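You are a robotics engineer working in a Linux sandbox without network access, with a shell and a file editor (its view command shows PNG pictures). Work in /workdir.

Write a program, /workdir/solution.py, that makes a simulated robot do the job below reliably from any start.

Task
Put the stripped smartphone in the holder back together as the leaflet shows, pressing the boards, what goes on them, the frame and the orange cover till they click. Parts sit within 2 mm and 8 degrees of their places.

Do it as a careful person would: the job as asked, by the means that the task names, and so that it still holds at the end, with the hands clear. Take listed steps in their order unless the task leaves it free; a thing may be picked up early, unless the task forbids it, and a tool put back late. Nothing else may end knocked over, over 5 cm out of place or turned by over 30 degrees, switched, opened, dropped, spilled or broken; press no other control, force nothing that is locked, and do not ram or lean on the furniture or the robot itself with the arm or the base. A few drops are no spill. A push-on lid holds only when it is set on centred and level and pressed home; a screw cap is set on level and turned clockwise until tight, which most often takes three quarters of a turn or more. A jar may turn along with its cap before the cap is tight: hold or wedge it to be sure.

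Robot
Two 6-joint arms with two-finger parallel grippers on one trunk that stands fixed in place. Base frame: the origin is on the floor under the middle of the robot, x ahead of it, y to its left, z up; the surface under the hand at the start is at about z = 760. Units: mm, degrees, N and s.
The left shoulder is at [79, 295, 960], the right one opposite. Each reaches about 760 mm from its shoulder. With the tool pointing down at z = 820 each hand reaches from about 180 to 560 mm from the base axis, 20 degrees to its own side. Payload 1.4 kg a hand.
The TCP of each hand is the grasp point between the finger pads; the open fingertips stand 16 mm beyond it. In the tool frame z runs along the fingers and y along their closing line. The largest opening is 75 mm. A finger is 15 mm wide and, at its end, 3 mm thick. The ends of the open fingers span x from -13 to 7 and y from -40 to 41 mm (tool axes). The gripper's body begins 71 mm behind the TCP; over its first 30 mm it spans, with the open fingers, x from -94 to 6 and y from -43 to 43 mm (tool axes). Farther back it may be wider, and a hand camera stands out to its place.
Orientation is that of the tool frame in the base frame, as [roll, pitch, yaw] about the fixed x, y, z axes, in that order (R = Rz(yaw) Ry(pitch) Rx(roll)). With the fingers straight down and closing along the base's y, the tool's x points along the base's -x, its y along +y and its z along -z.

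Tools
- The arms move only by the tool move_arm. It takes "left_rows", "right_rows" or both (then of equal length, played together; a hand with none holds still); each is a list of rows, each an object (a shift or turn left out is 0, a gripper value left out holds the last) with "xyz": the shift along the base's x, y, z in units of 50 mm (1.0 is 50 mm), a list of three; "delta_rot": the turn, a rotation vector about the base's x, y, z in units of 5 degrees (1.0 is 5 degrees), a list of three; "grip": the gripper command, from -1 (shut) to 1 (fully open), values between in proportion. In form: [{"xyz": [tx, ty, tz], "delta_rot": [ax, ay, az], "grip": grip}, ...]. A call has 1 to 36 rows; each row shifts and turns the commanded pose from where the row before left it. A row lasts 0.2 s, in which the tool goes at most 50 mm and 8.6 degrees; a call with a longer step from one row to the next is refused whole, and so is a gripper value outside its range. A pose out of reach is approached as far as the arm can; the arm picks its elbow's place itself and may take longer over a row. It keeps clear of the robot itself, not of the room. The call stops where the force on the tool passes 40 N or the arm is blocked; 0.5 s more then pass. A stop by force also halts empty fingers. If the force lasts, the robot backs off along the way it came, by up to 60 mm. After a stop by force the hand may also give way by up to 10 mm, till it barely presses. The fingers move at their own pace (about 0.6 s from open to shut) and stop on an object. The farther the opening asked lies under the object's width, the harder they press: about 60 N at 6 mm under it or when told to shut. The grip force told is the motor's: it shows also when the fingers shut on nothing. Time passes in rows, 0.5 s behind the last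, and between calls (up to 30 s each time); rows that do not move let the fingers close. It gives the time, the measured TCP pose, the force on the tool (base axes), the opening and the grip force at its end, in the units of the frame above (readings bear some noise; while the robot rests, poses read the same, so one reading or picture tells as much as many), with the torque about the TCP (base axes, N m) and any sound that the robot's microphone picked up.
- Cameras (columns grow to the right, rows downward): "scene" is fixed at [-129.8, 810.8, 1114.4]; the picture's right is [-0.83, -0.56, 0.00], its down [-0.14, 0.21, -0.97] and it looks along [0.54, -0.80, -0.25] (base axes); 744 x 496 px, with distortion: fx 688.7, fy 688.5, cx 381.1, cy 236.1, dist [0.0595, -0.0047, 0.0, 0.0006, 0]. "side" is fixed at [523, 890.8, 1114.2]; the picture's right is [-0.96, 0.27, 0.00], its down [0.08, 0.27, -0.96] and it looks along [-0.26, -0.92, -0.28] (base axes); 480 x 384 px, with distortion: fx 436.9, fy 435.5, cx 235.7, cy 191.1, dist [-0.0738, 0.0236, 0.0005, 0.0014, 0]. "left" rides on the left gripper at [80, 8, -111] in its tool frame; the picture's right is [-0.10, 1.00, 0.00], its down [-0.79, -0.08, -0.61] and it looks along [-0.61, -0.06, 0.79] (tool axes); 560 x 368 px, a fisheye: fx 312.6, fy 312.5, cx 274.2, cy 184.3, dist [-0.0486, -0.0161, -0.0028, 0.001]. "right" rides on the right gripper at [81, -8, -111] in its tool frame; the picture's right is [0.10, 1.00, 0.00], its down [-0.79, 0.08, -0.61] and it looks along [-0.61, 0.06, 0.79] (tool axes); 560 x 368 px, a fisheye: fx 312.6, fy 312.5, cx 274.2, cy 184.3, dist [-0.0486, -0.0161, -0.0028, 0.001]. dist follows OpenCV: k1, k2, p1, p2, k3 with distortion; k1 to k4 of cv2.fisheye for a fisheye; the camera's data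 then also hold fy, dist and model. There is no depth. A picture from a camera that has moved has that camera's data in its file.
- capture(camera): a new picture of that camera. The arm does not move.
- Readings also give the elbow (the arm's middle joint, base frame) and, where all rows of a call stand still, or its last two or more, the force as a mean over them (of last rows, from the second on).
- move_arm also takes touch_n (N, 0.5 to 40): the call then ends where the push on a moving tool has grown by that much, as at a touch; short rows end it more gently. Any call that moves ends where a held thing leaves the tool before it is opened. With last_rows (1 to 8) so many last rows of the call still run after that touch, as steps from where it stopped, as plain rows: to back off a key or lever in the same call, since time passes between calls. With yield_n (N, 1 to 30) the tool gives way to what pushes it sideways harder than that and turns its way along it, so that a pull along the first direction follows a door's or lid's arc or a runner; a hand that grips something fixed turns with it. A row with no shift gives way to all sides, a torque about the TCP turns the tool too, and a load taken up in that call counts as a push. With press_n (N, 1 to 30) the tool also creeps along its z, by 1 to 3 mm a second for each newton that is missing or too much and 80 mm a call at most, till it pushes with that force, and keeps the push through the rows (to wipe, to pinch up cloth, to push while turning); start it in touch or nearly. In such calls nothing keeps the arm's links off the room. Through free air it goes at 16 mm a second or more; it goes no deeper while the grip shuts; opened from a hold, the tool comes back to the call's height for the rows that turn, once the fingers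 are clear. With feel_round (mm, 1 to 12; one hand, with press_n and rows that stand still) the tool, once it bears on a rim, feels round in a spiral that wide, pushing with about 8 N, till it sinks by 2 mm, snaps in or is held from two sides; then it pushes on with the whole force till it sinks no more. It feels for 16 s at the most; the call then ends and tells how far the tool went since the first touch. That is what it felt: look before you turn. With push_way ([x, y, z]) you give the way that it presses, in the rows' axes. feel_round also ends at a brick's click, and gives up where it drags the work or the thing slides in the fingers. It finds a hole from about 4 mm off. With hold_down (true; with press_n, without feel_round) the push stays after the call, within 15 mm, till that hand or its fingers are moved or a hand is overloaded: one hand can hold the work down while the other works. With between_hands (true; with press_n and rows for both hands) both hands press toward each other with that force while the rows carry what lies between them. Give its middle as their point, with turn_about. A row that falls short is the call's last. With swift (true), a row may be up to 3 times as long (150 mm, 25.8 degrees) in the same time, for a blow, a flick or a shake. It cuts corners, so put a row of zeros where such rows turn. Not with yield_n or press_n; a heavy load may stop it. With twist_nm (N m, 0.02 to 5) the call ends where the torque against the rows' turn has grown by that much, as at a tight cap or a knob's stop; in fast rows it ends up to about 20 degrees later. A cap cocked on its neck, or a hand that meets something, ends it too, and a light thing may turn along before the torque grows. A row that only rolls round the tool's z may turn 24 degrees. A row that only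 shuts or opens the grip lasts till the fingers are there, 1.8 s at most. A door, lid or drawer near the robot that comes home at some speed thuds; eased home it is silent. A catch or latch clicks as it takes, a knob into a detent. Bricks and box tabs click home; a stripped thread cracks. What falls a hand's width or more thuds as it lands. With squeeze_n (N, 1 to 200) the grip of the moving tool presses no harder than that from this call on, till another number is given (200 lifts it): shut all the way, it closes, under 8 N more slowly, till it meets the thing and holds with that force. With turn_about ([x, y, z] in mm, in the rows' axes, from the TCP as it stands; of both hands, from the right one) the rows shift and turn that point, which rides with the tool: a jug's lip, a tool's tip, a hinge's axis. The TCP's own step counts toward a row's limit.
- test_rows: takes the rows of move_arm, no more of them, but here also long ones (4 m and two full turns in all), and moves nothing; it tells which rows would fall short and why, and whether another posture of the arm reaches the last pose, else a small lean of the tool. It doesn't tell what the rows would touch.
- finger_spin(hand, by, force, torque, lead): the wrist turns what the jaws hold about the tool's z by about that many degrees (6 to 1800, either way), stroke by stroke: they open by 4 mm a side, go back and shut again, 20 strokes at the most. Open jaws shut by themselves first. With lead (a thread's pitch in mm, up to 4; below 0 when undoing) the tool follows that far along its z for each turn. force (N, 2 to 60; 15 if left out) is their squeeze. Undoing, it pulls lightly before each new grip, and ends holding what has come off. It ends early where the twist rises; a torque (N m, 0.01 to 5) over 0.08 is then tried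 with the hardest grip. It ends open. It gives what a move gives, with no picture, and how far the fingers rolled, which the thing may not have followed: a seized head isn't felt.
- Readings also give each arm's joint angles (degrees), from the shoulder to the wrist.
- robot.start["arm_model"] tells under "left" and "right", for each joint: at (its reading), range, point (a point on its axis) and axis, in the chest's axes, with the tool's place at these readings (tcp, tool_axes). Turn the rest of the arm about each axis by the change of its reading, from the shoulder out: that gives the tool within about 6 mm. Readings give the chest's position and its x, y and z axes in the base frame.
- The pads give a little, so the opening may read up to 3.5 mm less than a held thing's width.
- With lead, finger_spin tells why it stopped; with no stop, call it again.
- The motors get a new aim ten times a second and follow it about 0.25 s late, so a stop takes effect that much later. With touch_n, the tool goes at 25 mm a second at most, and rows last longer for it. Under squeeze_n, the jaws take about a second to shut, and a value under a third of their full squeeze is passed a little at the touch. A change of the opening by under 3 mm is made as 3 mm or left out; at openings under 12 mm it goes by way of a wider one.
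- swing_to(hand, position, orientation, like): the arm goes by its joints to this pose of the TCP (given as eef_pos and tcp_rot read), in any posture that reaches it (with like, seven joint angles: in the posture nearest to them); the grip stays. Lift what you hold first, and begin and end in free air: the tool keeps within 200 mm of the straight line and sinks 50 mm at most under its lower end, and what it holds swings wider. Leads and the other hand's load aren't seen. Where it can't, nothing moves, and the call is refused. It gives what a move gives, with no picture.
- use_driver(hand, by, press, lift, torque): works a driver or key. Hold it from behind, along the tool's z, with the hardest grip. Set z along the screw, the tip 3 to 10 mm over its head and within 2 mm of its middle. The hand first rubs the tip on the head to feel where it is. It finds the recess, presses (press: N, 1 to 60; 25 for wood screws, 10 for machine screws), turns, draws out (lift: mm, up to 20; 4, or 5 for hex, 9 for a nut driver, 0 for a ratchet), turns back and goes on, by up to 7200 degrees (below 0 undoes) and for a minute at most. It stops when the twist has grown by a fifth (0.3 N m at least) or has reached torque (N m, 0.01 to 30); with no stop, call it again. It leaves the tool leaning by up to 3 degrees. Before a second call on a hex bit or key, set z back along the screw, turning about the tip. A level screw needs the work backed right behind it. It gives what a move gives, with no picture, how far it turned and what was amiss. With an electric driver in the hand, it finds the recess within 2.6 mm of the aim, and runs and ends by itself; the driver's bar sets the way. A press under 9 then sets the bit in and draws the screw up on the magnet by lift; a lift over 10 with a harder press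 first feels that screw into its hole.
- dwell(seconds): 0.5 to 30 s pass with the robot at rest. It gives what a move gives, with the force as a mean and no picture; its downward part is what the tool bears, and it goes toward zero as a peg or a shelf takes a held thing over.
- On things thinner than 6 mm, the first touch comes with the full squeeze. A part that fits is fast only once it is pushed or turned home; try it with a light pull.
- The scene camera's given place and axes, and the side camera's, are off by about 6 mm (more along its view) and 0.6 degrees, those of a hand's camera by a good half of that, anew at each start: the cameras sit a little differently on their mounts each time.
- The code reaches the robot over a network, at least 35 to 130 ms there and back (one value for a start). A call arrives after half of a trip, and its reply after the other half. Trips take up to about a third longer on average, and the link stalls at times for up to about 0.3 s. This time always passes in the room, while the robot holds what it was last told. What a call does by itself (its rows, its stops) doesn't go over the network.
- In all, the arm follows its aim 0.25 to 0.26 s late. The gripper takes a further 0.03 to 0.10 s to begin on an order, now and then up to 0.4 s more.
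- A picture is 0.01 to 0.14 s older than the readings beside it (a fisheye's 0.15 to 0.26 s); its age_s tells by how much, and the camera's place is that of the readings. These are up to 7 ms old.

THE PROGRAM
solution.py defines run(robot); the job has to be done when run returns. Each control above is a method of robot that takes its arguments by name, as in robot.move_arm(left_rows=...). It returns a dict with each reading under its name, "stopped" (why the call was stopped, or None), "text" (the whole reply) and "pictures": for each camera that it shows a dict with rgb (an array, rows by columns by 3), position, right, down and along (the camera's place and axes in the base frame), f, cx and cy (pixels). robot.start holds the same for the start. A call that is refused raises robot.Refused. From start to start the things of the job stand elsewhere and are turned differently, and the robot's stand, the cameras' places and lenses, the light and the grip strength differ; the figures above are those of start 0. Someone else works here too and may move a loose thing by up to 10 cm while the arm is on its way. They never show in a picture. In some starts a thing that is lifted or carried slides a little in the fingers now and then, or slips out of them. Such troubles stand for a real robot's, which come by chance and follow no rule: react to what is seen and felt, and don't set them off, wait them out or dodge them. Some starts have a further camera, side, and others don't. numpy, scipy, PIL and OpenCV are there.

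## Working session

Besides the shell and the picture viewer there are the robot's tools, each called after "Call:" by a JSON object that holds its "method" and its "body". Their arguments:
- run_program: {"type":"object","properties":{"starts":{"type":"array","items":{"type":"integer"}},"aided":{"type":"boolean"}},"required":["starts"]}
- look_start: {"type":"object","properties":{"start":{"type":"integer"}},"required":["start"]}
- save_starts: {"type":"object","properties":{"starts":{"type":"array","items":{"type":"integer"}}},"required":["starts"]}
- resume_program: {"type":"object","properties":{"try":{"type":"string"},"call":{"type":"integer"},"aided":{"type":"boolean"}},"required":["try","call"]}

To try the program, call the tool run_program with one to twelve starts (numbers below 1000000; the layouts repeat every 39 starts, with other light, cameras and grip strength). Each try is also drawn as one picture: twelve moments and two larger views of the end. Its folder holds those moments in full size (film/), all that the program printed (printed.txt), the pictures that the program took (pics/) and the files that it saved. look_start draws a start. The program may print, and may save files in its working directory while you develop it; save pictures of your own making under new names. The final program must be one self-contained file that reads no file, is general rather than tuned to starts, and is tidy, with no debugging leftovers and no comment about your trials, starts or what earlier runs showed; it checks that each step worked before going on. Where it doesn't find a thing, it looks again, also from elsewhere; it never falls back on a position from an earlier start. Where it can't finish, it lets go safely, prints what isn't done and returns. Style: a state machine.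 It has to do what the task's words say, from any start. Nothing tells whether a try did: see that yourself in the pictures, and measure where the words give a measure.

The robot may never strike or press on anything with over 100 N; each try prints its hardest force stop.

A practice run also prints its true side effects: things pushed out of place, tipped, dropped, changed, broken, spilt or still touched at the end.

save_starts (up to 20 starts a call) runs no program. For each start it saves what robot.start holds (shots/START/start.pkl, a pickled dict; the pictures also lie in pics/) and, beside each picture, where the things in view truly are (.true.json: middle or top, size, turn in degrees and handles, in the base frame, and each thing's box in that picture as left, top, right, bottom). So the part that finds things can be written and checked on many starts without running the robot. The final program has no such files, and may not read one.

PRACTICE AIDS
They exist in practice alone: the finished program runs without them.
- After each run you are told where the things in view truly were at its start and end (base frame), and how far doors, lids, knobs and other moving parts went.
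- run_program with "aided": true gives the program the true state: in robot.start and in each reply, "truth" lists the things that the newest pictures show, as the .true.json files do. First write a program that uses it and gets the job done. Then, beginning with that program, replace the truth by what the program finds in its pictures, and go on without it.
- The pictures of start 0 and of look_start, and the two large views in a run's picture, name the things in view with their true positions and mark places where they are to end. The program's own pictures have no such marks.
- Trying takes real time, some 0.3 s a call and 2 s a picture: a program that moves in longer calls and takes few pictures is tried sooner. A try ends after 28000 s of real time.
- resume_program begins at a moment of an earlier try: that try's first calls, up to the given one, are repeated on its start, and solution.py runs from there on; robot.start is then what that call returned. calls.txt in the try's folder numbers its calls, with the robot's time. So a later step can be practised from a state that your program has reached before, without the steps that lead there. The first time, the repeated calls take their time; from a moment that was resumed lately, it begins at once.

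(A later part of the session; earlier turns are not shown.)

```bash
cd /workdir/dev; cat src/35_find*
```

```text
# ---------------------------------------------------------------- finding parts

def over_mat(points):
    """How far points lie within the mat's outline (negative outside)."""
    x, y = points[..., 0], points[..., 1]
    return np.minimum(np.minimum(x - MAT[0], MAT[1] - x), np.minimum(y - MAT[2], MAT[3] - y))


def over_holder(point, margin=0.0):
    return bool(np.all(np.abs(point[:2]) < np.array(HOLDER[:2]) + margin))


class Drawing:
    """How a part at a pose looks from a place; project gives the pixels of points."""

    def __init__(self, part, placed, eye, project, margin):
        pixels = project(apply(placed, part.points))
        self.corner = np.floor(pixels.min(0)).astype(int) - margin
        self.size = np.ceil(pixels.max(0)).astype(int) + margin + 1 - self.corner
        self.fine = 3 if self.size.max() < 80 else 1
        pixels = np.rint(16 * ((pixels - self.corner + 0.5) * self.fine - 0.5)).astype(np.int32)
        self.faces = np.zeros(self.size[::-1] * self.fine, np.uint8)      # the face at each spot, counted from one
        sights = apply(inverse(placed), eye) - part.points[part.starts[:-1]]
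        for face in np.flatnonzero((sights * part.normals).sum(1) > 0):
            cv2.fillPoly(self.faces, [pixels[part.starts[face]:part.starts[face + 1]]],
                         int(face) + 1 if part.paints[face] else 0, shift=4)

    def painted(self, values, blur):
        """The picture of a row of values for each face, blurred like a camera's."""
        image = np.vstack([0 * values[0], values]).astype(np.float32)[self.faces]
        return cv2.GaussianBlur(cv2.resize(image, self.size, interpolation=cv2.INTER_AREA), (0, 0), blur)


class Backdrop(enum.Enum):
    """What a part is seen against."""
    BENCH, PHONE, ANYTHING = range(3)


def compare(view, seen, part, placed, shifts, backdrop=Backdrop.BENCH):
    """The evidence in a view for a part at a pose moved by each of these shifts, and how much of it is seen.

    It is the mean log odds of its pixels against their showing the backdrop; without one, their mean likeness.
    On the bench, pixels close round it that don't look like the bench speak against it.
    """
    middle, on_bench = apply(placed, part.middle), backdrop is Backdrop.BENCH
    centre = view.pixels(middle + np.pad(shifts, ((1, 0), (0, 3 - shifts.shape[1]))))
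    scale = view.focal[0] / np.linalg.norm(middle - view.eye)
    drawing = Drawing(part, placed, view.eye, view.pixels, round(3 * scale) + 2)
    columns, rows = (start + np.arange(size) for start, size in zip(drawing.corner, drawing.size))
    bare, plain = view.bare if on_bench else (np.full_like(view.shades, 0.7), None)
    ground, ceiling, mat = (layer.take(rows, 0, mode="clip").take(columns, 1, mode="clip") for layer in (bare, view.ceiling, view.mat))
    lit = np.clip((part.normals @ placed[2, :3] - 0.15) / 0.7, 0, 1)[:, None]
    shine = part.looks[:, 3:]
    aside = 0.19 - 0.12 * shine + (0.13 + 0.14 * shine) * cv2.mean(ground)[:3]      # the light on upright faces
    doubt = lit * (0.13 + 0.12 * shine) + (1 - lit) * 0.35 + 0.6 * lit * (1 - lit)
    image = drawing.painted(np.hstack([part.looks[:, :3] * (lit + (1 - lit) * aside), 0 * lit + 1, doubt]), 0.9)
    if over_mat(apply(placed, part.corners)).max() < 1 and over_mat(middle + unit(view.eye - middle)) > over_mat(middle):
        image *= ~mat[..., None]      # it lies behind the mat's edge
    share = image[..., 3:4]
    expected = tint(np.minimum(image[..., :3] + (1 - share) * ground, ceiling))
    slope = cv2.magnitude(*(cv2.Sobel(expected, -1, *way, ksize=1) for way in ((1, 0), (0, 1))))
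    spread = cv2.magnitude((image[..., 4:] + 0.15 * (1 - share)) * np.float32([1, 0.2, 0.14]), 0.3 * slope)
    stride = 1 + int(math.sqrt(share.sum() / 250))
    chosen = (rows[:, None] % stride == 0) & (columns % stride == 0)
    inner = chosen & (share[..., 0] > (0.4 if on_bench else 0.8))
    offsets = np.rint(centre[1:] - centre[0]).astype(int)

    def spots(where):
        v, u = np.nonzero(where)
        return np.ravel_multi_index((rows[v] + offsets[:, 1:], columns[u] + offsets[:, :1]), seen.shape, "clip")

    at = spots(inner)
    change, spread = view.tints.reshape(-1, 3).take(at, 0) - expected[inner], spread[inner]
    shown, count, clutter = seen.take(at), max(inner.sum(), 1), 0
    if backdrop is Backdrop.PHONE:      # the hand shades the phone, and the phone shines
        spread = spread * np.float32([1.5, 1, 1])
        like = 0.45 * np.log(0.1 + likeness(change, spread) / spread.prod(1) / (150 + view.usual.take(at)))
    elif on_bench:
        like = 0.45 * np.log(0.1 + likeness(change, spread) / spread.prod(1) / (150 + 3000 * plain.take(at)))
        outside = cv2.distanceTransform(np.uint8(share < 0.3), cv2.DIST_L2, 3)
        about = spots(chosen & (outside > 1.5) & (outside < 1.5 + 2.5 * scale))
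        clutter = (1.0 if part.small else 0.4) * (seen.take(about) * np.maximum(1 - 3 * plain.take(about), 0)).sum(1)
    else:
        like = likeness(change, spread)
    return ((shown * like).sum(1) - clutter) / count, shown.sum(1) / count


class Chart:
    """The whole bench from straight above, pieced together from many views."""

    CELL, ORIGIN, HEIGHT = 2.0, np.array([-226.0, -380.0]), 4.0

    def __init__(self, sights):
        x, y = np.arange(self.ORIGIN[0], 104, self.CELL), np.arange(self.ORIGIN[1], -self.ORIGIN[1], self.CELL)
        grid = np.stack(np.broadcast_arrays(x[:, None], y[None], self.HEIGHT), -1)
        total, mixed = 1e-9, 0.0
        for view, seen in sights:
            pixels = view.pixels(grid)
            layers = view.colours(pixels, np.dstack([view.tints, view.ceiling, 1 - view.bare[1]]).astype(np.float32))
            weight = view.colours(pixels, np.float32(seen)) * (200 / np.linalg.norm(grid - view.eye, axis=2)[..., None]) ** 6
            total, mixed = total + weight, mixed + weight * layers
        self.seen = total[..., 0] > 0.002
        mixed = np.float32(mixed / total)
        self.tints, self.ceiling, self.strange = mixed[..., :3], mixed[..., 3:6], mixed[..., 6] * self.seen

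    def peaks(self, scores, least, apart, count):
        """The cells with the highest scores."""
        scores, cells = scores.copy(), []
        while len(cells) < count and scores.max() > least:
            cells.append(np.unravel_index(scores.argmax(), scores.shape))
            cv2.circle(scores, tuple(map(int, cells[-1][::-1])), round(apart / self.CELL), -1.0, -1)
        return cells

    def specks(self, count):
        """Where something small may lie."""
        smooth = cv2.GaussianBlur(self.strange, (0, 0), 4 / self.CELL)
        xx, xy, yy = (cv2.Sobel(smooth, -1, *order, ksize=3) for order in ((2, 0), (1, 1), (0, 2)))
        roundness = -(xx + yy) / 2 - 0.8 * np.hypot((xx - yy) / 2, xy)
        return [self.ORIGIN + self.CELL * np.array(cell) for cell in self.peaks(roundness, 0.035, 9, count)]

    def likely_lies(self, part):
        """Where a large part may lie, and at which bearings."""
        paints, scores = {paint for paint in part.paints if paint}, []
        likes = [likeness(self.tints - tint(np.minimum(paint.rgb, self.ceiling)), (0.3, 0.06, 0.045)) for paint in paints]
        layers = [np.float32(self.seen * (2 * like + self.strange - 1.5)) for like in likes] + [-0.5 * self.strange]
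        bearings = np.arange(0, 360 / part.symmetry, 12)
        for bearing in bearings:
            drawing = Drawing(part, turn("z", bearing), 1e5 * UP, lambda points: points[:, 1::-1] / self.CELL, 4)
            masks = [drawing.painted(np.equal(part.paints, paint)[:, None], 0.3) for paint in paints]
            outside = cv2.distanceTransform(np.uint8(sum(masks) < 0.3), cv2.DIST_L2, 3)
            score = sum(cv2.filter2D(layer, -1, mask, anchor=(-drawing.corner).tolist(), borderType=cv2.BORDER_CONSTANT)
                        for layer, mask in zip(layers, masks + [np.float32((outside > 1.5) & (outside < 3.5))]))
            scores.append(score / np.sum(masks))
        return [(self.ORIGIN + self.CELL * np.array(cell), bearings[np.argmax(scores, 0)[cell]])
                for cell in self.peaks(np.max(scores, 0), -0.3, 0.7 * part.radius, 3)]


def levels_at(part, place, reach):
    """The heights of what may bear a part near a place; None stands for leaning on the mat's edge."""
    depth = over_mat(np.asarray(place))
    return ([0.0] * int(depth > -reach) + [TABLE_Z] * int(depth < reach - min(part.half))
            + [None] * int(-part.radius - reach < depth < reach) + [STAND_Z] * int(part.on_stand and depth > 0))


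def resting(part, facing, place, level):
    """The pose of a part with this rotation whose middle is over a place."""
    rotation, corners = facing[:3, :3], part.corners - part.middle
    if level is None:
        beyond = np.array([MAT[0] - place[0], place[0] - MAT[1], MAT[2] - place[1], place[1] - MAT[3]])
        outward = np.array([[-1, 0, 0], [1, 0, 0], [0, -1, 0], [0, 1, 0]])[beyond.argmax()]
        extent, thickness, tilt = (corners @ rotation.T @ outward).max(), (corners @ rotation[2]).max(), 0.0
        for _ in range(4):
            tilt = min(50 * DEG, math.atan2(-TABLE_Z, beyond.max() + extent * math.cos(tilt) - thickness * math.sin(tilt)))
        rotation, level = spin(np.cross(UP, outward), tilt) @ rotation, TABLE_Z
    return shift(place[0], place[1], level - (corners @ rotation[2]).min()) @ pose(rotation) @ shift(*-part.middle)


@dataclass
class Find:
    score: float
    pose: np.ndarray
    level: float


def sights_of(views, hidden):
    """Each view with the pixels in which it shows the bench, and not one of these things."""
    return [(view, view.free & view.bench & ~view.behind(hidden)) for view in views]


def best_sights(sights, part, place, count=3):
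    ring = np.array([[place[0] + x, place[1] + y, 3.0] for x, y in itertools.product(np.linspace(-0.6, 0.6, 3) * part.radius, repeat=2)])
    merits = [view.shows(view.pixels(ring), seen).mean() * (200 / np.linalg.norm(view.eye - ring[4])) ** 2 for view, seen in sights]
    return [sights[i] for i in np.argsort(merits)[::-1][:count] if merits[i] > 0.25 * max(merits) > 0]


def search(sights, part, around, reach, bearings, swing, facing, level, hopeless=-math.inf):
    """The best pose of a part within reach of a place and within a swing of these bearings, and the evidence for it."""
    step = np.clip(min(part.half) / 3, 1.4, 4)
    spread = step * np.arange(-(reach // step), reach // step + 1)
    shifts = np.stack(np.meshgrid(spread, spread), -1).reshape(-1, 2)
    fine = np.stack(np.meshgrid(*[np.linspace(-1, 1, 5)] * 2), -1).reshape(-1, 2)
    around = np.array(around[:2], float)
    for some, slack in ((1 + 2 * part.long, 0.4), (2, 0.2), (4, 0)):
        poses = [resting(part, turn("z", bearing) @ facing, around, level) for bearing in bearings]
        scores, shares = np.array([np.sum([compare(*sight, part, placed, shifts) for sight in sights[:some]], axis=0)
                                   for placed in poses]).swapaxes(0, 1)
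        scores = scores / np.maximum(shares, 0.8) - 0.4 * np.maximum(0.8 - shares, 0)
        bonus = 0.1 * part.on_stand * np.cos(part.symmetry * DEG * np.array([[heading(placed)] for placed in poses]))
        scores += bonus
        i, j = np.unravel_index(scores.argmax(), scores.shape)
        around += shifts[j]
        found = Find(scores[i, j], shift(*shifts[j]) @ poses[i], level)
        if found.score < hopeless - slack:
            break
        bearings, shifts = bearings[i] + swing * np.array([-0.67, 0, 0.67]), step * fine
        step, swing = step / 2.5, swing / 3
    if len(sights) > 1 and found.score > hopeless - 0.25:      # each view may be a little off
        shifts = 1.8 * fine
        scores, shares = np.array([compare(*sight, part, found.pose, shifts) for sight in sights[:4]]).swapaxes(0, 1)
        best = np.arange(len(scores)), (scores - 0.025 * (shifts ** 2).sum(1)).argmax(1)
        share = shares[best].sum()
        found.score = (scores - 0.025 * (shifts ** 2).sum(1))[best].sum() / max(share, 0.8) - 0.4 * max(0.8 - share, 0) + bonus[i, 0]
    depth = over_mat(around)
    if level == 0 and depth < -1.5 or level is None and depth > 2.5 or level == TABLE_Z and depth > 2 - min(*part.half, part.height / 2):
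        found.score -= 0.3      # it couldn't lie so
    found.score -= np.clip(0.01 * (-depth - 20), 0, 0.25)       # few things get far off the mat
    if np.all(around > LETTERING[::2]) and np.all(around < LETTERING[1::2]):
        found.score -= np.interp(found.score, (0.2, 0.6), (0.5, 0.1))
    return found


def search_lies(sights, part, place, bearing, least, prejudice):
    """The best way for a part to lie near a place; the plain ways are preferred, upright by so much."""
    best, reach, odd = Find(least, None, None), 5 if part.small else 10, prejudice < math.inf
    for facing, level in itertools.product(part.facings(odd), levels_at(part, place, reach) if sights else []):
        span = 360 / part.symmetry if abs(facing[2, 2]) > 0.5 else 360
        bearings, swing = (np.arange(0, span, 30), 15) if part.speck(odd) else (bearing + np.array([-6, 0, 6]), 3)
        find = search(sights, part, place, reach, bearings, swing, facing, level, best.score)
        find.score -= (prejudice if facing[2, 2] < 0.5 else 0) + min(0.08, prejudice) * (level is None)
        find.score -= min(0.2, 2 * prejudice) * (part.on_stand and level != STAND_Z)
        if DEBUG > 1: print("     ", part.name, place, facing[2, :3], level, round(find.score, 2))  # dev
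        best = max(best, find, key=lambda f: f.score)
    return best


def silhouette(part, placed):
    """A part's corners, with a margin."""
    return apply(placed, part.corners + np.sign(part.corners - part.middle) * [1, 1, 0.4] * (1.2 + part.radius / 30))


def on_stand(part, placed):
    return part.on_stand and bool(abs(placed[2, 3] - STAND_Z) < 1)


SURVEY_ROUNDS = ((0.6, False, math.inf), (0.45, True, math.inf), (-0.65, True, 0.15))


def take_stock(views, parts, hidden, shunned, rounds, near=None):
    """Finds these parts in the views, anywhere or near a place; shunned are (part, place) pairs that have proved wrong.

    Each round has the least score that counts, whether small parts are sought, and the prejudice for upright ones.
    """
    found, hidden = {}, list(hidden)
    for least, small, prejudice in rounds:
        missing = [part for part in parts if part not in found and (small or not part.small)]
        if not missing:
            continue
        sights, offers = sights_of(views, hidden), []
        chart = Chart(sights)
        specks = [(place, 0) for place in chart.specks(len(missing) + 7)]
        for part in missing:
            speck = part.speck(prejudice < math.inf)
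            lies = specks * int(speck) + ([] if part.small else chart.likely_lies(part))
            if near is not None:
                lies = [lie for lie in lies if np.linalg.norm(lie[0] - near) < 15] or [(near, 0)] * int(speck)
            for place, bearing in lies:
                find = search_lies(best_sights(sights, part, place), part, place, bearing, least, prejudice)
                find.score -= 0.3 * sum(other is part and np.linalg.norm(place - at) < 10 for other, at in shunned)
                if DEBUG and find.pose is not None: print(prejudice, part.name, place, round(find.score, 2), find.level, find.pose[2, :3])  # dev
                offers += [(find, part)] * int(find.score > least)
        for find, part in sorted(offers, key=lambda offer: -offer[0].score):
            plumb = apply(find.pose, part.middle) + np.outer(np.arange(-9, 10), UP)
            if part not in found and all(gap_to(plumb, [(other.pose, p.blocks)]) > 1 for p, other in found.items()):
                found[part] = find
                hidden += [silhouette(part, find.pose)] + [apply(find.pose, part.stand_corners)] * on_stand(part, find.pose)
    return found


DEBUG, DUMP = False, []  # dev


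def fit_part(views, part, start, information, reaches=(3, 2, 1.5), expected=None):
    sights = [(view, part.edges_from(apply(inverse(start), view.eye))) for view in views]
    return fit_edges(sights, start, information, reaches, expected)


def lying(placed, rise, tilt):
    """Information matrix of a part that lies on something, with its height and tilt known so well."""
    to_outer = np.kron(np.eye(2), placed[:3, :3])
    return to_outer.T @ certainty((2, 2, rise), (tilt, tilt, 8)) @ to_outer


def lies_flat(placed):
    return np.abs(placed[2, :3]).max() > math.cos(1.5 * DEG)


def lies_plainly(part, placed):
    """Upright and, if it is small, clear of the mat's edge."""
    return placed[2, 2] > math.cos(1.5 * DEG) and (not part.small or over_mat(placed[:3, 3]) > 6)


def fit_lying(views, part, start):
    """The pose of a part on the bench, from a rough one."""
    if not lies_flat(start):
        return fit_part(views, part, start, lying(start, 1.2, 8 if part.small else 3), (4, 3, 2, 1.5)).pose
    flat = fit_part(views, part, start, lying(start, 0.03, 0.05))
    free = flat if part.small else fit_part(views, part, flat.pose, lying(start, 2, 3), (6, 4, 2.5, 1.5))
    return free.pose if free.matched > 1.15 * flat.matched + 5 else flat.pose


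def resemblance(views, part, placed):
    """From 0 to 1: how well the pictures' colours match those of a part at a pose."""
    like, seen = np.sum([compare(view, view.free, part, placed, np.zeros((1, 2)), Backdrop.ANYTHING) for view in views], axis=0)[:, 0]
    return like / (seen + 1e-6)


def best_fit(views, part, expected, information, nudges):
    """The best of several edge fits, begun at these shifts from where a part is expected."""
    fits = [fit_part(views, part, expected @ shift(*nudge), information, (2.5, 1.5, 1.5), expected) for nudge in nudges]
    for fit in fits:
        fit.resemblance = resemblance(views, part, fit.pose)
    return max(fits, key=lambda f: (f.share + 0.1) * (f.resemblance + 0.1) * (1 - 0.01 * apart(expected, f.pose)[0] ** 2))


def blur(view, point):
    """How much less surely a view tells a point's x and y than a steep one does."""
    sight = unit(view.eye - point)
    return 1 + max(0.0, 0.7 / sight[2] - 1) * np.abs(unit(sight[:2]))


def evidence_on_phone(views, part, placed, shifts=np.zeros((1, 3))):
    """How far the views speak for a part on the phone; for a large one, which hides the phone, its looks are enough."""
    evidence = []
    for backdrop, toll in [(Backdrop.PHONE, 0.0)] * (not part.shell) + [(Backdrop.ANYTHING, 0.55)] * (not part.tumbles):
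        scores, shares = np.sum([compare(view, view.free, part, placed, shifts, backdrop) for view in views], axis=0)
        evidence.append(scores / np.maximum(shares, 0.8) - toll)
    return np.max(evidence, axis=0)


def likeliest(views, part, poses, shifts, count):
    """Those of these poses, each moved by each of these shifts, for which the views speak most; no two are alike."""
    scores, found = np.array([evidence_on_phone(views, part, placed, shifts) for placed in poses]), []
    for _ in range(count):
        i, j = np.unravel_index(scores.argmax(), scores.shape)
        found.append(shift(*shifts[j]) @ poses[i])
        scores[max(i - 1, 0):i + 2, np.linalg.norm(shifts - shifts[j], axis=1) < 2 + np.ptp(shifts) / 25] = -math.inf
    return found


def find_on_phone(views, part, expected, reach):
    """A part that lies as expected on the phone or within reach of there, if that is far even askew; gives its pose and a score."""
    far = reach > 30
    step, swing = np.clip(min(part.half) / 3, 1.3 + far, 3), min(15, 120 / part.radius) * (1 + far)
    spread = step * np.arange(-(reach // step), reach // step + 1)
    shifts = np.array(list(itertools.product(spread, spread, (-4, 0, 3) if far else (0, 1.2, 2.4, 4))))
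    shifts = shifts[np.all(np.abs(expected[:2, 3] + shifts[:, :2]) < HOLDER[:2], axis=1)]
    bearings = [bearing for bearing in swing * np.arange(-3, 4) if -180 < bearing * part.symmetry <= 180]
    starts = [expected, *likeliest(views, part, [expected @ turn("z", bearing) for bearing in bearings], shifts, 3)]
    if far and not part.shell:
        about = np.array(list(itertools.product(*[np.arange(-3, 3.1, 1.5)] * 3)))
        for start, axis, tilt in itertools.product(starts[1:3], "yx"[:1 + part.tumbles], (30, 55, 90)):
            askew = [turn("z", bearing) @ turn(axis, tilt) for bearing in range(0, 360, 20 if part.tumbles else 180)]
            starts += likeliest(views, part, [start @ shift(*part.middle) @ lie @ shift(*-part.middle) for lie in askew], about, 2)
    fits = [fit_part(views, part, start, certainty(1.5, min(8, 100 / part.radius)), (3, 2, 1.5, 1.5)) for start in starts]
    fits.append(fit_part(views, part, expected, certainty((0.3, 0.3, 0.05), (0.1, 0.1, min(2, 15 / part.radius))), (2, 1.5, 1.5)))
    scores = np.array([evidence_on_phone(views, part, fit.pose)[0] + fit.share for fit in fits])
    favoured = scores[-1] + (0.22 if part.small else 0.08) * (not part.clicks) > scores.max()      # a free fit always matches a little better
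    log("  fits", scores, tw(inverse(expected) @ fits[scores.argmax()].pose))  # dev
    return fits[-1 if favoured else scores.argmax()].pose, scores.max()
```

```bash
cd /workdir/dev; sed -n 283,400p src/70_job.py
```

```text
                bench.note(other, fit_lying(views, other, find.pose))
                self.doubtful.add(other)
        if part not in found:
            return self.shun(point)
        for view in views: view.part = bench.poses[part]  # dev
        if np.linalg.norm(apply(bench.poses[part], part.middle) - point) > 25:
            return self.setback(State.EXAMINE)
        self.doubtful.discard(part)
        self.examined = part, found[part].score
        return State.PLAN

    def shun(self, point):
        """Gives up a place where the part only seemed to be."""
        log("  not here", point)  # dev
        self.shunned.append((self.part, point[:2]))
        return self.setback(State.NEXT)

    def plan(self):
        """Chooses the next move of the part or, if it is hemmed in, of a neighbour."""
        part, bench = self.part, self.bench
        placed = bench.poses[part]
        if part in self.doubtful:
            return State.EXAMINE
        self.hold = self.planner.next_move(aside=part is not self.due)
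        if self.hold:
            log("  hold", self.hold.kind, round(self.hold.cost, 1), self.hold.grasp.grip.middle, self.hold.settled is not None and tw(self.hold.settled))  # dev
            return State.PICK
        gaps = {other: gap_to(apply(placed, part.skirt), [(there, other.blocks)]) + 5 * self.setbacks[other]
                for other, there in bench.poses.items() if other is not part and other not in bench.seated}
        if part is self.due and min(gaps.values(), default=math.inf) < 20 and not over_holder(placed[:3, 3]):
            self.setbacks[part] += 1
            self.part = min(gaps, key=gaps.get)
            return self.setback(State.PLAN)
        if part is self.due and over_holder(placed[:3, 3]):
            self.touches, aside = self.touches[-1:], np.abs(placed - bench.seat(part))[:2, 3].max()
            pressable = part.clicks and self.touches != [State.PRESS] and aside < 1.5 + 0.25 * self.setbacks[part]
            return self.setback(State.PRESS if pressable else State.RUB)
        return self.setback(State.EXAMINE if part is self.due else State.NEXT)

    # -- states: moving things

    def pick(self):
        part, hold = self.part, self.hold
        arm, grasp, placed = self.use(hold.arm), hold.grasp, hold.turned
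        arm.travel(arm.joints_for(hovering(placed, grasp.hand)), hold.opening)
        (examined, sureness), self.examined = self.examined, (None, 0.0)
        seen = self.spot([self.look()], placed, 8)
        if seen is None and examined is not part:
            return self.setback(State.CHECK if over_holder(placed[:3, 3]) and self.setbacks[part] % 2 else State.EXAMINE)
        placed = placed if seen is None else seen
        self.bench.poses[part] = placed
        if self.planner.pick_cost(hold, placed)[0] == math.inf:
            return self.setback(State.PLAN)
        for attempt in range(4):
            placed = self.bench.poses[part] = self.surround(placed, 0.15 * attempt, attempt > 0)
            log("  at grasp", arm.count, tw(inverse(placed @ grasp.hand) @ arm.hand), arm.q / DEG)  # dev
            if not self.shut_on(placed):
                if self.crosswise:
                    self.bench.poses[part] = placed @ turn("z", 90)
                    arm.lift(HOVER)
                    return self.setback(State.PLAN)
                self.planner.blame(hold)
                if examined is part and sureness < 0.15:
                    arm.lift(HOVER)
                    return self.shun(self.bench.poses.pop(part)[:3, 3])
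                return self.setback(State.RECOVER)
            standing_out = apply(inverse(self.held), tip_corners(grasp.grip.width))[:, 2].min()
            log("  shut", arm.opening - grasp.grip.width, "out", standing_out, grasp.grip.floor)  # dev
            leeway = (2.7 if part.guide is Guide.NOTHING else 1.2) + 0.2 * attempt
            if hold.laid is not None or standing_out > grasp.grip.floor - leeway or attempt == 3:
                break
            if not lies_plainly(part, placed) or over_holder(placed[:3, 3]):      # it can't be let go here
                self.hold = hold = self.planner.lay_down([replace(hold, cost=0.0)]) or hold
                break
            placed = shift(*(arm.hand @ self.held)[:2, 3] - placed[:2, 3]) @ placed
            arm.grip(hold.opening, 10)     # it has ridden up between the fingers
        del self.bench.poses[part]
        self.on_phone.discard(part)
        self.lost_at = None
        arm.lift(HOVER)
        return State.INSERT if hold.laid is None else State.LAY_DOWN

    def surround(self, placed, higher, near):
        """Brings the open fingers round the part, from over it unless they are near; gives its pose as it is then seen."""
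        arm, hand = self.arm, self.hold.grasp.hand
        for _ in range(3):
            if not near:
                top = apply(placed, self.part.corners)[:, 2].max()
                rise = top + 2.5 - apply(placed @ hand, tip_corners(self.hold.opening))[:, 2].min()
                arm.servo(shift(z=rise) @ placed @ hand, (1.5, 1.5, 2), 1.5)
                placed = self.refine(placed)
            arm.servo(shift(z=higher) @ placed @ hand, (1.2, 1.2, 0.45), 1.2)
            placed = self.refine(placed)
            miss = apply(arm.hand, TIP) - apply(placed @ hand, TIP)
            if np.linalg.norm(miss[:2]) < 2.3 and -1.2 < miss[2] < higher + 0.85:
                break
            log("  off the grasp", arm.count, miss)  # dev
            near = np.linalg.norm(miss) < 2.3
        return placed

    def refine(self, placed):
        """The part's pose from a new picture, given one that is nearly right."""
        view = self.look()
        fit = best_fit([view], self.part, placed, lying(placed, 0.03, 0.05 if lies_flat(placed) else 2), 0.6 * NUDGES[:5])
        log(f"  near share {fit.share:.2f} like {fit.resemblance:.2f}", tw(inverse(placed) @ fit.pose))  # dev
        view.part = fit.pose  # dev
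        return fit.pose if fit.share > 0.2 else placed

    def shut_on(self, placed):
        """Shuts the fingers on the part and sees how it sits in them; tells whether they hold it."""
        arm, grasp = self.arm, self.hold.grasp
        self.held = inverse(grasp.hand)
        self.held[[0, 2], 3] = (inverse(arm.hand) @ placed)[[0, 2], 3]
        arm.clicked, self.snaps[self.part] = False, self.sounds["snap"]
        arm.grip(0, grasp.grip.squeeze)
        felt = arm.opening + PAD_GIVE
        self.crosswise = self.part.near_square and abs(felt - 2 * self.part.half[1 - grasp.grip.axis]) < 0.4
        if arm.reply["stopped"] or arm.squeeze < 12 or not -grasp.grip.give < felt - grasp.grip.width < 1 or self.crosswise:
```

```bash
cd /workdir/dev; ./pl '038*330' motor 220 | head -120
```

```text
(no output)
```

```bash
cd /workdir/dev; cat src/60_plan.py src/50_grasp.py
```

```text
# ---------------------------------------------------------------- what lies where

def block(x0, x1, y0, y1, z0, z1):
    return np.array([[x0, y0, z0], [x1, y1, z1]], float)


GROUND = np.array([block(*MAT, -20, 0), block(TABLE_EDGE, 600, -900, 900, -40, TABLE_Z)])
HOLDER_BLOCKS = np.array([block(-HOLDER[0], HOLDER[0], -HOLDER[1], HOLDER[1], 0, HOLDER[2]), KNOB_CORNERS[[0, -1]],
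                          block(-29.5, 29.5, -70, 70, 0, FLOOR_Z), *[block(*jaw, 0, JAW_Z) for jaw in JAWS]])


class Bench:
    """What is known of the parts' places."""

    def __init__(self):
        self.parts = make_parts()
        self.poses = {}
        self.stands = {}        # where parts were found on their stands
        self.headings = Counter()
        self.seated = []
        self.holder = np.eye(4)

    def seat(self, part):
        return (self.seat(part.on) if part.on else self.holder) @ part.seat

    def note(self, part, placed):
        if part.on_stand:       # it is laid out the way round in which it goes in, which may not show
            last = self.headings[part]
            placed = min((placed @ symmetry for symmetry in part.turns()), key=lambda p: abs(heading(turn("z", -last) @ p)))
            self.headings[part] = heading(placed)
        known = self.stands.get(part)
        if on_stand(part, placed) and (known is None or not 3 < apart(known, placed)[0] < 30):      # or it has slid on it
            self.stands[part] = placed
        self.poses[part] = placed

    def obstacles(self, without, near):
        """The things about a place that the fingers may meet."""
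        things = [(np.eye(4), GROUND), (self.holder, HOLDER_BLOCKS)]
        things += [(placed, part.stand[None]) for part, placed in self.stands.items()]
        things += [(placed, part.blocks + np.array([[-2], [2]]) * on_stand(part, placed))     # a touch would fell it
                   for part, placed in self.poses.items() if part is not without]
        reach = 75 + without.radius / 2
        return things[:2] + [(placed, blocks) for placed, blocks in things[2:]
                             if np.linalg.norm(placed[:2, 3] - near[:2]) < np.abs(blocks[..., :2]).max() + reach]


# ---------------------------------------------------------------- planning

CORNERS = np.array([(1, 1), (1, -1), (-1, 1), (-1, -1)], float)
HOVER = 22.0


def hovering(placed, hand):
    """A hand's pose over where it takes a part; over the phone, which may be far off, it stays lower."""
    return shift(z=12 if over_holder(placed[:3, 3]) else HOVER) @ placed @ hand


def entry(part, way, raised=0):
    """A part's pose over its seat, tipped so that one corner dips in a little way off its own corner of the seat.

    Its far side may be raised by some degrees, which lets the hand lean out to a seat that is far off.
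    """
    if part.guide is Guide.POCKET:
        tilt = np.clip(1.1 / (2 * part.half - part.shortfall), np.minimum(2.6 * DEG, 1.6 / part.half), 8 * DEG)
    else:
        tilt = np.array([4.0, 0.9]) * DEG * (part.guide is Guide.LID)
    tilt[0] = raised * DEG or tilt[0]
    corner = way * part.half
    tipped = pose(from_vector(np.array([-way[1] * tilt[1], way[0] * tilt[0], 0])))
    return shift(*(corner - way * part.shortfall)) @ tipped @ shift(*-corner)


def sits_well(part, off):
    """Whether a part that is off its seat by this twist lies in its pocket."""
    limits = [1.3, 1.3, 0.9, *[min(7, 90 / part.radius) * DEG] * 2, (6 if part.symmetry <= 4 else 180) * DEG]
    return bool(np.all(np.abs(off) < limits))


def strain(q):
    """How badly a posture suits fine work."""
    if q is None or q[2] < 16 * DEG:
        return math.inf
    return (max(0, 60 - q[2] / DEG) / 16) ** 2 + (max(0, abs(q[4] / DEG - 90) - 60) / 8) ** 2


@dataclass
class Hold:
    """An arm's way to hold a part."""
    arm: Arm
    grasp: Grasp
    cost: float
    ways: list = None       # the corners by which it can then go into its seat, best first
    raised: float = 0.0     # the far side of the part as it goes in
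    turned: np.ndarray = None       # the pose of the part as it is to be picked
    opening: float = 0.0
    laid: np.ndarray = None     # the part's pose where it is let go, if it is not to go to its seat
    settled: np.ndarray = None      # and after that

    @property
    def kind(self):
        return self.arm.name, self.grasp.grip.axis, self.grasp.bearing, round(self.grasp.lean / 10)


class Planner:
    """Chooses how to get one part to its seat, if need be by way of other places on the mat."""

    def __init__(self, bench, arms, part):
        self.bench, self.arms, self.part = bench, arms, part
        self.failures = Counter()
        self.holds = self.seat_holds(0) or sorted(self.seat_holds(7) + self.seat_holds(10), key=lambda hold: hold.cost)

    def seat_holds(self, raised):
        """The holds with which the part can be put into its seat, best first."""
        part, goal, holds = self.part, self.bench.seat(self.part), []
        things = [] if part.long else self.bench.obstacles(part, goal[:3, 3])[2:]      # long ones lie over the rest
        loose = [(self.bench.seat(other), other.blocks) for other in self.bench.seated if other.small and not other.clicks]
        for grasp, arm in itertools.product(upright_grasps(part), self.arms):
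            width = grasp.grip.width
            hand = goal @ (entry(part, CORNERS[-1], raised) if raised else np.eye(4)) @ grasp.hand
            q = arm.reach(hand, width + 4)
            if strain(q) == math.inf or arm.reach(shift(z=part.rim + 10) @ hand, width + 4, q) is None:
                continue
            room = gap_to(apply(hand, finger_points(width + 3)), things)
            ways = []
            for way in CORNERS[2:] if raised else CORNERS:
                tipped = shift(z=0.8) @ goal @ entry(part, way, raised)
                cost = strain(arm.reach(shift(z=part.rim + 3) @ tipped @ grasp.hand, width, q))
                if cost < math.inf:
                    gap = min(gap_to(apply(tipped @ grasp.hand, finger_points(width)), things),
                              gap_to(apply(tipped, part.skirt), things) + 0.7)
                    fingers = apply(shift(z=-1.8) @ tipped @ grasp.hand, finger_points(width))      # it may ride up in them
                    cost += 2 * max(0, 1.5 - gap) + 2.5 * max(0, 2.5 - gap_to(fingers, loose)) * (not part.long)
                    cost += np.clip(-0.03 * way[1] * part.guide.value * goal[1, 3], 0, 1.5)       # the phone's far end may climb its jaw
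                    ways.append((cost, len(ways), way))
            ways = sorted(ways)[:2] + [w for w in sorted(ways)[2:] if w[0] < min(ways)[0] + 2]
            if ways and room > -1:
                cost = grasp.cost + abs(grasp.lean) / 25 + strain(q) / 2 + np.mean([w[0] for w in ways[:2]])
                cost += 2 * max(0, 1 - room) + 2 * (len(ways) < 2) + raised / 3
                cost += 1.5 * max(0, 3 - gap_to(apply(hand, finger_points(width + 3)), loose)) * (not part.long)
                slid = apply(hand, finger_points(width)) + np.outer((-1.8, 1.8), goal[:3, 1 - grasp.grip.axis])[:, None]
                cost += 6 * (gap_to(np.vstack(slid), things) < 0.3)     # a wedged finger would lift the phone
                holds.append(Hold(arm, grasp, cost, [w[2] for w in ways], raised))
        return sorted(holds, key=lambda hold: hold.cost)

    def widest(self, grasp, placed):
        """How much wider than the part the fingers can open round it before they meet a neighbour."""
        hand, on_phone = placed @ grasp.hand, over_holder(placed[:3, 3])
        spares = (16, 12) * (not on_phone) + (9, 7, 5, 3.5, 2.5)
        things = [] if self.part.long and on_phone else self.bench.obstacles(self.part, hand[:3, 3])[1 + on_phone:]
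        gaps = [gap_to(apply(hand, finger_points(grasp.grip.width + spare)), things) for spare in spares]
        return next((spare for spare, gap in zip(spares, gaps) if gap > np.clip(gaps[-1] - 0.1, 0.3, 1.5)), 3.5)

    def blame(self, hold):
        """Makes a hold that has failed, and those like it, dearer."""
        self.failures[hold.kind] += 1
        self.holds = sorted((replace(h, cost=h.cost + 1.5 * (h.kind == hold.kind)) for h in self.holds), key=lambda h: h.cost)

    def pick_cost(self, hold, placed, things=None):
        """What it costs to take the part as it lies with a hold, and how wide to open for it."""
        hand, width = placed @ hold.grasp.hand, hold.grasp.grip.width
        q = hold.arm.reach(hand, width + 10)
        if strain(q) == math.inf or hold.arm.reach(hovering(placed, hold.grasp.hand), width + 10, q) is None:
            return math.inf, 0
        things, best = things or self.bench.obstacles(self.part, placed[:3, 3]), (math.inf, 0)
        gap_shut = gap_to(apply(hand, finger_points(width)), things)
        for spare in (10, 7, 4):
            opening = min(width + spare, FULL_OPENING)
            gap = min(gap_to(apply(hand, finger_points(opening)), things), gap_shut)
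            cost = strain(q) + (10 - spare) / 4 + 1.5 * max(0, 1.4 - gap) + 8 * (gap < 0.2)
            best = min(best, (cost if gap > -0.5 - 0.8 * self.part.flimsy else math.inf, opening))
            if gap >= min(1.4, gap_shut):
                break
        top = apply(placed, self.part.middle) + 2 * UP
        sight = top + np.outer(np.arange(4, 40, 4), unit(apply(hand, hold.arm.mount[:3, 3]) - top))
        hidden = self.part.small and best[0] < math.inf and gap_to(sight, things) < 1.5
        return best[0] + 3 * hidden, best[1]

    def picks(self, holds, placed, margin=0.0):
        """Those of these sorted holds that take the part as it lies, best first, down to a margin behind the best."""
        things, picks, least = self.bench.obstacles(self.part, placed[:3, 3]), [], math.inf
        for hold in holds:
            if hold.cost > least + margin:
                break
            for symmetry in [np.eye(4)] if self.part.on_stand or hold.grasp.laying else self.part.turns():
                cost, opening = self.pick_cost(hold, placed @ symmetry, things)
                if cost < math.inf:
                    picks.append(replace(hold, cost=hold.cost + cost, turned=placed @ symmetry, opening=opening))
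                    least = min(least, picks[-1].cost)
        return sorted(picks, key=lambda pick: pick.cost)

    def moves(self, placed, grasps=None):
        """Holds for laying the part down elsewhere, each with the quarter turns that it leaves to do."""
        moves, up = [], tuple(np.round(placed[2, :3], 2))
        for grasp, arm in itertools.product(grasps or moving_grasps(self.part, up, over_holder(placed[:3, 3])), self.arms):
            hold = Hold(arm, grasp, grasp.cost)
            left = quarter_turns(hand_pose((0, 0, 0), 0, grasp.laying[1]) @ inverse(grasp.hand))
            moves.append((replace(hold, cost=hold.cost + 1.5 * self.failures[hold.kind]), left))
        return sorted(moves, key=lambda move: move[0].cost)

    def prospect(self, placed):
        """What it costs to go on from a pose."""
        turns = quarter_turns(placed)
        holds = [hold for hold, left in self.moves(placed) if left < turns] if turns else self.holds[:16]
        picks = self.picks(holds, placed)
        return 20 * turns + (picks[0].cost if picks else 16)

    def free_places(self):
        """Handy places on the mat with room for the part: for either arm, and for both."""
        part, places = self.part, []
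        grid = np.array(list(itertools.product(range(-170, 60, 20), range(-300, 301, 20), [3])), float)
        room = np.array([min(over_mat(at) + 6, gap_to(at[None], self.bench.obstacles(part, at)[1:])) for at in grid])
        cramped = np.where(room < min(part.half) + 12, math.inf, np.maximum(0, part.radius + 22 - room) * (4 if part.small else 2))
        spans = [np.abs(np.linalg.norm((grid - arm.shoulder)[:, :2], axis=1) - 380) for arm in self.arms]
        for costs in (np.max(spans, axis=0), *spans):
            costs = costs + cramped + 0.1 * np.abs(grid[:, 1])
            for _ in range(2):
                for place in places:
                    costs[np.linalg.norm(grid - place, axis=1) < 45] = math.inf
                if costs.min() < math.inf:
                    places.append(grid[costs.argmin()])
        return places

    def lay_down(self, picks):
        """The best of these holds and places for laying the part down, or None."""
        part, best, prospects = self.part, None, {}
        for index, place in enumerate(self.free_places()):
            things = self.bench.obstacles(part, place)
            for pick, bearing in itertools.product(picks, range(0, 360, 30)):
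                laid, settled = (resting(part, hand_pose((0, 0, 0), bearing, lean) @ inverse(pick.grasp.hand), place, 0.0)
                                 for lean in pick.grasp.laying or [pick.grasp.lean] * 2)
                key = index, tuple(np.round(settled[:3, :3], 1).flat)
                if best and pick.cost + prospects.get(key, -8) > best.cost:
                    continue
                outline = apply(settled, part.skirt[::3])
                if over_mat(outline).min() < 2 or gap_to(outline, things[1:]) < 5:
                    continue
                cost, opening = self.pick_cost(pick, laid, things)
                if cost < math.inf:
                    if key not in prospects:
                        prospects[key] = self.prospect(settled)
                    cost += pick.cost + prospects[key]
                    if not best or cost < best.cost:
                        best = replace(pick, cost=cost, laid=laid, settled=settled)
        return best

    def next_move(self, aside=False):
        """How to pick the part where it lies, and where to take it; None if there is no way."""
        placed = self.bench.poses[self.part]
        level = placed[2, 2] > math.cos((7 if self.part.small else 10) * DEG)
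        direct = self.picks(self.holds, placed)[:1] if level and not aside else []
        if direct and direct[0].cost < self.holds[0].cost + 3.5:
            return direct[0]
        moves, picks = self.moves(placed), []
        for turns in range(3):
            found = self.picks([hold for hold, left in moves if left == turns], placed, 4)
            picks += list({pick.kind: pick for pick in found[::-1]}.values())[::-1][:6]
        staged = self.lay_down(picks)
        if direct and (not staged or direct[0].cost < staged.cost + 7):
            return direct[0]
        if not staged and self.part.tumbles and not over_holder(placed[:3, 3]):
            staged = self.lay_down(self.picks([hold for hold, _ in self.moves(placed, lump_grasps(self.part, placed))], placed, 2)[:4])
        return staged

    def press_pose(self, placed):
        """The arm, and the pose of its hand, for pressing the part with the fingertips."""
        part, options = self.part, []
        things = [] if part.shell else self.bench.obstacles(part, placed[:3, 3])[2:]
        top = max(s.z[1] for s in part.shapes if s.solid and s.covers(np.array([part.press_at + [0, part.press_opening / 2]]), 1)[0])
        for arm, bearing, lean in itertools.product(self.arms, (0, 180) if part.press_opening else range(0, 360, 30),
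                                                    (-15, 0, 10, 20, 30, 38)):
            point = TIP + [np.sign(lean) * TIP_HALF, 0, 0]
            hand = placed @ hand_pose((*part.press_at, top), bearing, lean) @ shift(*-point)
            q = arm.reach(shift(z=8) @ hand, part.press_opening)
            if strain(q) < math.inf:
                gap = gap_to(apply(hand, finger_points(part.press_opening)), things)
                cost = strain(q) + abs(lean) / 25 + 2 * max(0, 1.5 - gap) + np.ptp(q - arm.q) / 4
                options.append((cost, len(options), arm, hand, point))
        if not options:
            raise Trouble("no hand reaches the part to press it")
        return min(options)[2:]


def viewpoints(arms, point):
    """Postures from which a hand's camera sees a point well, each with its cost and the way to the camera."""
    found, height = [], 45 if over_holder(point, 45) else 28
    for arm, swing, lean in itertools.product(arms, (0, -35, 35, -70, 70, -100, 100), (-20, 0, 15, 30, 40)):
        out = point - arm.shoulder
        hand = hand_pose(point, math.atan2(out[1], out[0]) / DEG + swing, lean) @ shift(-10, 0, -48)
        hand = shift(z=max(0, height - apply(hand, tip_corners(FULL_OPENING))[:, 2].min())) @ hand
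        q = arm.reach(hand)
        eye = apply(hand, arm.mount[:3, 3])
        if strain(q) < math.inf and arm.from_stand(np.linspace(point, eye, 12)) > 0:
            sight = unit(eye - point)
            over_edge = max(0, over_mat(point + sight) - over_mat(point)) * (over_mat(point) < 0)
            found.append((strain(q) / 8 + np.abs(q - arm.q).max() / 2 + 4 * max(0, 0.7 - sight[2]) + 7 * over_edge, arm, q, sight))
    return found


# ---------------------------------------------------------------- grasps

def finger_points(opening):
    """Points over the lower ends of both fingers."""
    zs, backs, thicks = np.array(FINGER_SECTIONS)[::-1].T
    rows = []
    for z in TIP_Z - np.array([0, 1.5, 3, 5, 7.5, 10, 14, 18, 23, 29, 36]):
        back, thick = np.interp(z, zs, backs), np.interp(z, zs, thicks)
        rows += itertools.product(np.linspace(back, TIP_HALF, 7), opening / 2 + np.linspace(0, thick, 3), [z])
    return np.vstack([rows, np.array(rows) * [1, -1, 1]])


def tip_corners(opening):
    return np.array(list(itertools.product((-TIP_HALF, TIP_HALF), np.outer((-1, 1), opening / 2 + np.array([0, TIP_THICK])).flat,
                                           [TIP_Z])))


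def gap_to(points, obstacles):
    """The least distance of points from blocks, given as (pose, [low corners, high corners]) pairs."""
    gap = math.inf
    for placed, blocks in obstacles:
        local = apply(inverse(placed), points)[:, None]
        beyond = np.maximum(blocks[:, 0] - local, local - blocks[:, 1])
        gap = min(gap, (np.linalg.norm(np.maximum(beyond, 0), axis=2) + np.minimum(beyond.max(2), 0)).min())
    return gap


@dataclass
class Grasp:
    grip: Grip
    hand: np.ndarray        # in the part's frame
    cost: float
    bearing: float
    lean: float
    laying: tuple = None    # the hand's leans as it lets go of the part, and once the part has settled


def make_grasps(part, grip, bearing, lean, floors):
    """Ways to lay the pads on a grip's faces: the fullest one, and some to either side of it.

    The floors are pairs of an upward direction in the part's frame and the height over the part's
    lowest point that the fingertips have to keep in it.
    """
    attitude, along = hand_pose((0, 0, 0), bearing, lean), np.eye(3)[1 - grip.axis]
    half = np.array([grip.length / 2, np.ptp(grip.z) / 2])
    middle = np.array([*grip.middle, np.mean(grip.z)])
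    basis = np.array([along, UP])
    slides = np.unique(np.round(np.r_[np.arange(-9, 9.1, 1.0), np.linspace(-0.7, 0.7, 5) * half[0]]))
    places = np.array(list(itertools.product(slides, np.arange(-7.5, 7.6, 0.25))))
    origins = middle + places @ basis - TIP_Z * attitude[:3, 2]
    corners = apply(attitude, tip_corners(grip.width))
    kept = np.all([origins @ up + (corners @ up).min() >= (part.corners @ up).min() + height for up, height in floors], 0)
    origins = origins[kept]
    counts = np.array([math.ceil(2 * half[0]), 7])
    face = (np.indices(counts).reshape(2, -1).T + 0.5) / counts * 2 * half - half
    x, _, z = np.moveaxis((middle + face @ basis - origins[:, None]) @ attitude[:3, :3], 2, 0)
    inside = np.clip(np.minimum.reduce([TIP_Z - z, TIP_HALF - x, 0.75 * (x + TIP_HALF) + 0.66 * (TIP_Z - z)]) / 0.8 + 0.5, 0, 1)
    areas = inside.mean(1) * 4 * half.prod()
    off = np.abs(inside @ face[:, 0]) / (inside.sum(1) + 1e-6)
    merits = np.sqrt(np.minimum(areas, 45)) - 3 * off / max(half[0], 6) + 0.02 * origins[:, 2]
    merits[areas < 2.3] = -math.inf
    grasps, sideways = [], origins @ unit(np.cross(floors[0][0], np.eye(3)[grip.axis]))
    while len(grasps) < 5 + 2 * (len(floors) > 1) and np.isfinite(merits).any():
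        best = merits.argmax()
        grasps.append(Grasp(grip, shift(*origins[best]) @ attitude, grip.cost - merits[best], bearing, lean))
        merits[np.abs(sideways - sideways[best]) < max(1.9, 0.3 * half[0])] = -math.inf
    return [grasp for grasp in grasps if grasp.cost < grasps[0].cost + 2.5]


BEARINGS = ((90, -90), (0, 180))      # of a hand that closes along a part's x, or along its y
LEAN_LIMITS = (-33, 40)


@functools.cache
def upright_grasps(part):
    """The grasps with which a part can be set on its seat."""
    return [grasp for grip in part.grips if grip.seats for bearing in BEARINGS[grip.axis]
            for lean in (-30, -15, 0, 10, 20, 30, 38) for grasp in make_grasps(part, grip, bearing, lean, [(UP, grip.floor)])]


def quarter_turns(placed):
    """How many quarter turns a part is from upright."""
    return round(math.acos(np.clip(placed[2, 2], -1, 1)) / (90 * DEG))


@functools.cache
def moving_grasps(part, up, on_phone):
    """Grasps for laying a part down elsewhere, on the same face or a quarter turn nearer to upright."""
    grasps = []
    for grip in part.grips:
        floor = 1.0 if part.small and not on_phone else grip.floor
        for bearing in BEARINGS[grip.axis] if abs(up[grip.axis]) < 0.5 else ():
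            x, _, z = apply(turn("z", -bearing), up)
            lies = math.atan2(-x, z) / DEG
            face = 90 * round(lies / 90)
            ends = {face, 0} if abs(face) < 180 else {face, face - 90, face + 90}
            for end, lean in itertools.product(ends, (LEAN_LIMITS[0], -15, 0, 15, 30, LEAN_LIMITS[1])):
                settled = lies + lean - end
                laid = float(np.clip(settled, *LEAN_LIMITS))
                if abs(settled - laid) < 22:
                    later_up = (turn("z", bearing) @ turn("y", laid - lies - lean))[:3, 2]
                    found = make_grasps(part, grip, bearing, lies + lean, [(np.array(up), floor), (later_up, floor)])
                    extra = abs(settled - laid) / 8 + (abs(lean) + abs(laid)) / 50
                    grasps += [replace(g, cost=g.cost + extra, laying=(laid, settled)) for g in found]
    return sorted(grasps, key=lambda grasp: grasp.cost)


def lump_grasps(part, placed):
    """Grasps that take a part as it comes, for want of a pair of faces in reach; it will turn in them."""
    corners, grasps = apply(placed, part.corners), []
    for bearing, lean, aside, deeper in itertools.product(range(0, 360, 15), (-30, 0, 30), (-6, -3, 0, 3, 6), (-1.5, 1)):
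        hand = hand_pose(corners.mean(0), bearing, lean) @ shift(aside, 0, deeper - TIP_Z)
        width = np.ptp(corners @ hand[:3, 1])
        grip = Grip(1, (0, 0), width, 0, (0, 0), 0, seats=False, give=width - part.height + 1.5)
        grasps.append(Grasp(grip, inverse(placed) @ hand, width + abs(aside) / 3 - 2 * deeper, bearing, lean, (lean, lean)))
    return grasps
```

```bash
cd /workdir/dev; cat pl; ls ../runs | tail -14; grep -n "^==" ../runs/038_start330/log.txt | sed -n 1,70p
```

```text
#!/bin/bash
# pl 'glob' firstword : one line a run for a part
for d in /workdir/runs/$1; do [ -f $d/log.txt ] && awk -v n=$(basename $d) -v p=$2 '/^== /{on=($3==p && $2!="AUDIT")} on&&/hold|shut|missed|landed|cornered|level|sight|pressed|rubbed|opened|TROUBLE|^== (PRESS|RUB|EXAMINE|LAY|SURVEY)/{s=$0; gsub(/ +/," ",s); sub(/ t [0-9.]+ cpu.*/,"",s); if(s~/^==/){split(s,w," ");s=" ="w[2]}; sub(/landed [0-9]+ \[[^]]*\] ->/,"L",s); sub(/pressed \[[^]]*\]/,"P",s); if(s~/ P /)sub(/ \[.*/,"",s); sub(/sight [a-z ]* score/,"S",s); if(s~/opened/){sub(/opened.*snap.: /,"O ",s);sub(/, .pop.: /,"-",s);sub(/}/,"",s)}; if(s~/hold/)sub(/\) .*/,")",s); o=o s} END{if(o)print n, o}' $d/log.txt; done | sed "s/\[ /[/g; s/'//g; s/ \]/]/g" | cut -c1-${3:-600}
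037_start321
037_start322
038_start323
038_start324
038_start325
038_start326
038_start327
038_start328
038_start329
038_start330
038_start331
038_start332
038_start333
038_start334
1:== CALIBRATE None t 0 cpu 1
2:== SURVEY None t 37.9 cpu 6
19:== NEXT None t 37.9 cpu 36
20:== PLAN headphone module t 37.9 cpu 36
22:== PICK headphone module t 37.9 cpu 36
29:== INSERT headphone module t 94.0 cpu 37
39:== CHECK headphone module t 137.5 cpu 38
42:== NEXT headphone module t 145.5 cpu 39
43:== PLAN selfie camera t 145.5 cpu 39
45:== PICK selfie camera t 145.5 cpu 42
52:== INSERT selfie camera t 173.6 cpu 44
61:== CHECK selfie camera t 203.4 cpu 45
64:== RUB selfie camera t 209.0 cpu 45
68:== CHECK selfie camera t 219.6 cpu 46
71:== NEXT selfie camera t 225.3 cpu 46
72:== PLAN earpiece t 225.3 cpu 46
73:== EXAMINE earpiece t 225.3 cpu 46
75:== PLAN earpiece t 238.0 cpu 49
77:== PICK earpiece t 238.0 cpu 50
84:== INSERT earpiece t 255.5 cpu 51
93:== CHECK earpiece t 281.0 cpu 52
96:== NEXT earpiece t 286.5 cpu 53
97:== PLAN vibration motor t 286.5 cpu 53
98:== EXAMINE vibration motor t 286.5 cpu 53
100:== PLAN vibration motor t 302.7 cpu 55
102:== PICK vibration motor t 302.7 cpu 58
109:== LAY_DOWN vibration motor t 331.2 cpu 59
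111:== NEXT vibration motor t 350.1 cpu 59
112:== PLAN vibration motor t 350.1 cpu 59
113:== EXAMINE vibration motor t 350.1 cpu 59
115:== PLAN vibration motor t 365.3 cpu 62
117:== PICK vibration motor t 365.3 cpu 67
124:== NEXT vibration motor t 394.0 cpu 68
125:== SURVEY vibration motor t 394.0 cpu 68
138:== NEXT vibration motor t 429.6 cpu 105
139:== PLAN vibration motor t 429.6 cpu 105
140:== EXAMINE vibration motor t 429.6 cpu 105
142:== NEXT vibration motor t 473.0 cpu 107
143:== SURVEY vibration motor t 473.0 cpu 107
157:== NEXT vibration motor t 507.0 cpu 139
158:== PLAN vibration motor t 507.0 cpu 139
159:== EXAMINE vibration motor t 507.0 cpu 139
161:== PLAN vibration motor t 547.6 cpu 142
163:== PICK vibration motor t 547.6 cpu 146
170:== LAY_DOWN vibration motor t 566.7 cpu 147
172:== NEXT vibration motor t 584.1 cpu 147
173:== PLAN vibration motor t 584.1 cpu 147
174:== EXAMINE vibration motor t 584.1 cpu 147
176:== PLAN vibration motor t 595.2 cpu 149
178:== PICK vibration motor t 595.2 cpu 156
185:== LAY_DOWN vibration motor t 619.9 cpu 157
187:== NEXT vibration motor t 638.0 cpu 157
188:== PLAN vibration motor t 638.0 cpu 157
189:== EXAMINE vibration motor t 638.0 cpu 157
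191:== PLAN vibration motor t 649.7 cpu 159
193:== PICK vibration motor t 649.7 cpu 159
200:== INSERT vibration motor t 673.9 cpu 160
209:== CHECK vibration motor t 707.0 cpu 161
212:== NEXT vibration motor t 714.8 cpu 162
213:== AUDIT charging board t 714.8 cpu 162
222:== NEXT charging board t 727.0 cpu 163
223:== PLAN charging board t 727.0 cpu 163
225:== PICK charging board t 727.0 cpu 164
232:== INSERT charging board t 741.0 cpu 165
242:== CHECK charging board t 783.9 cpu 167
243:== NEXT charging board t 783.9 cpu 167
244:== PLAN logic board t 783.9 cpu 167
246:== PICK logic board t 783.9 cpu 168
261:== INSERT logic board t 839.2 cpu 170
276:== CHECK logic board t 903.4 cpu 172
```

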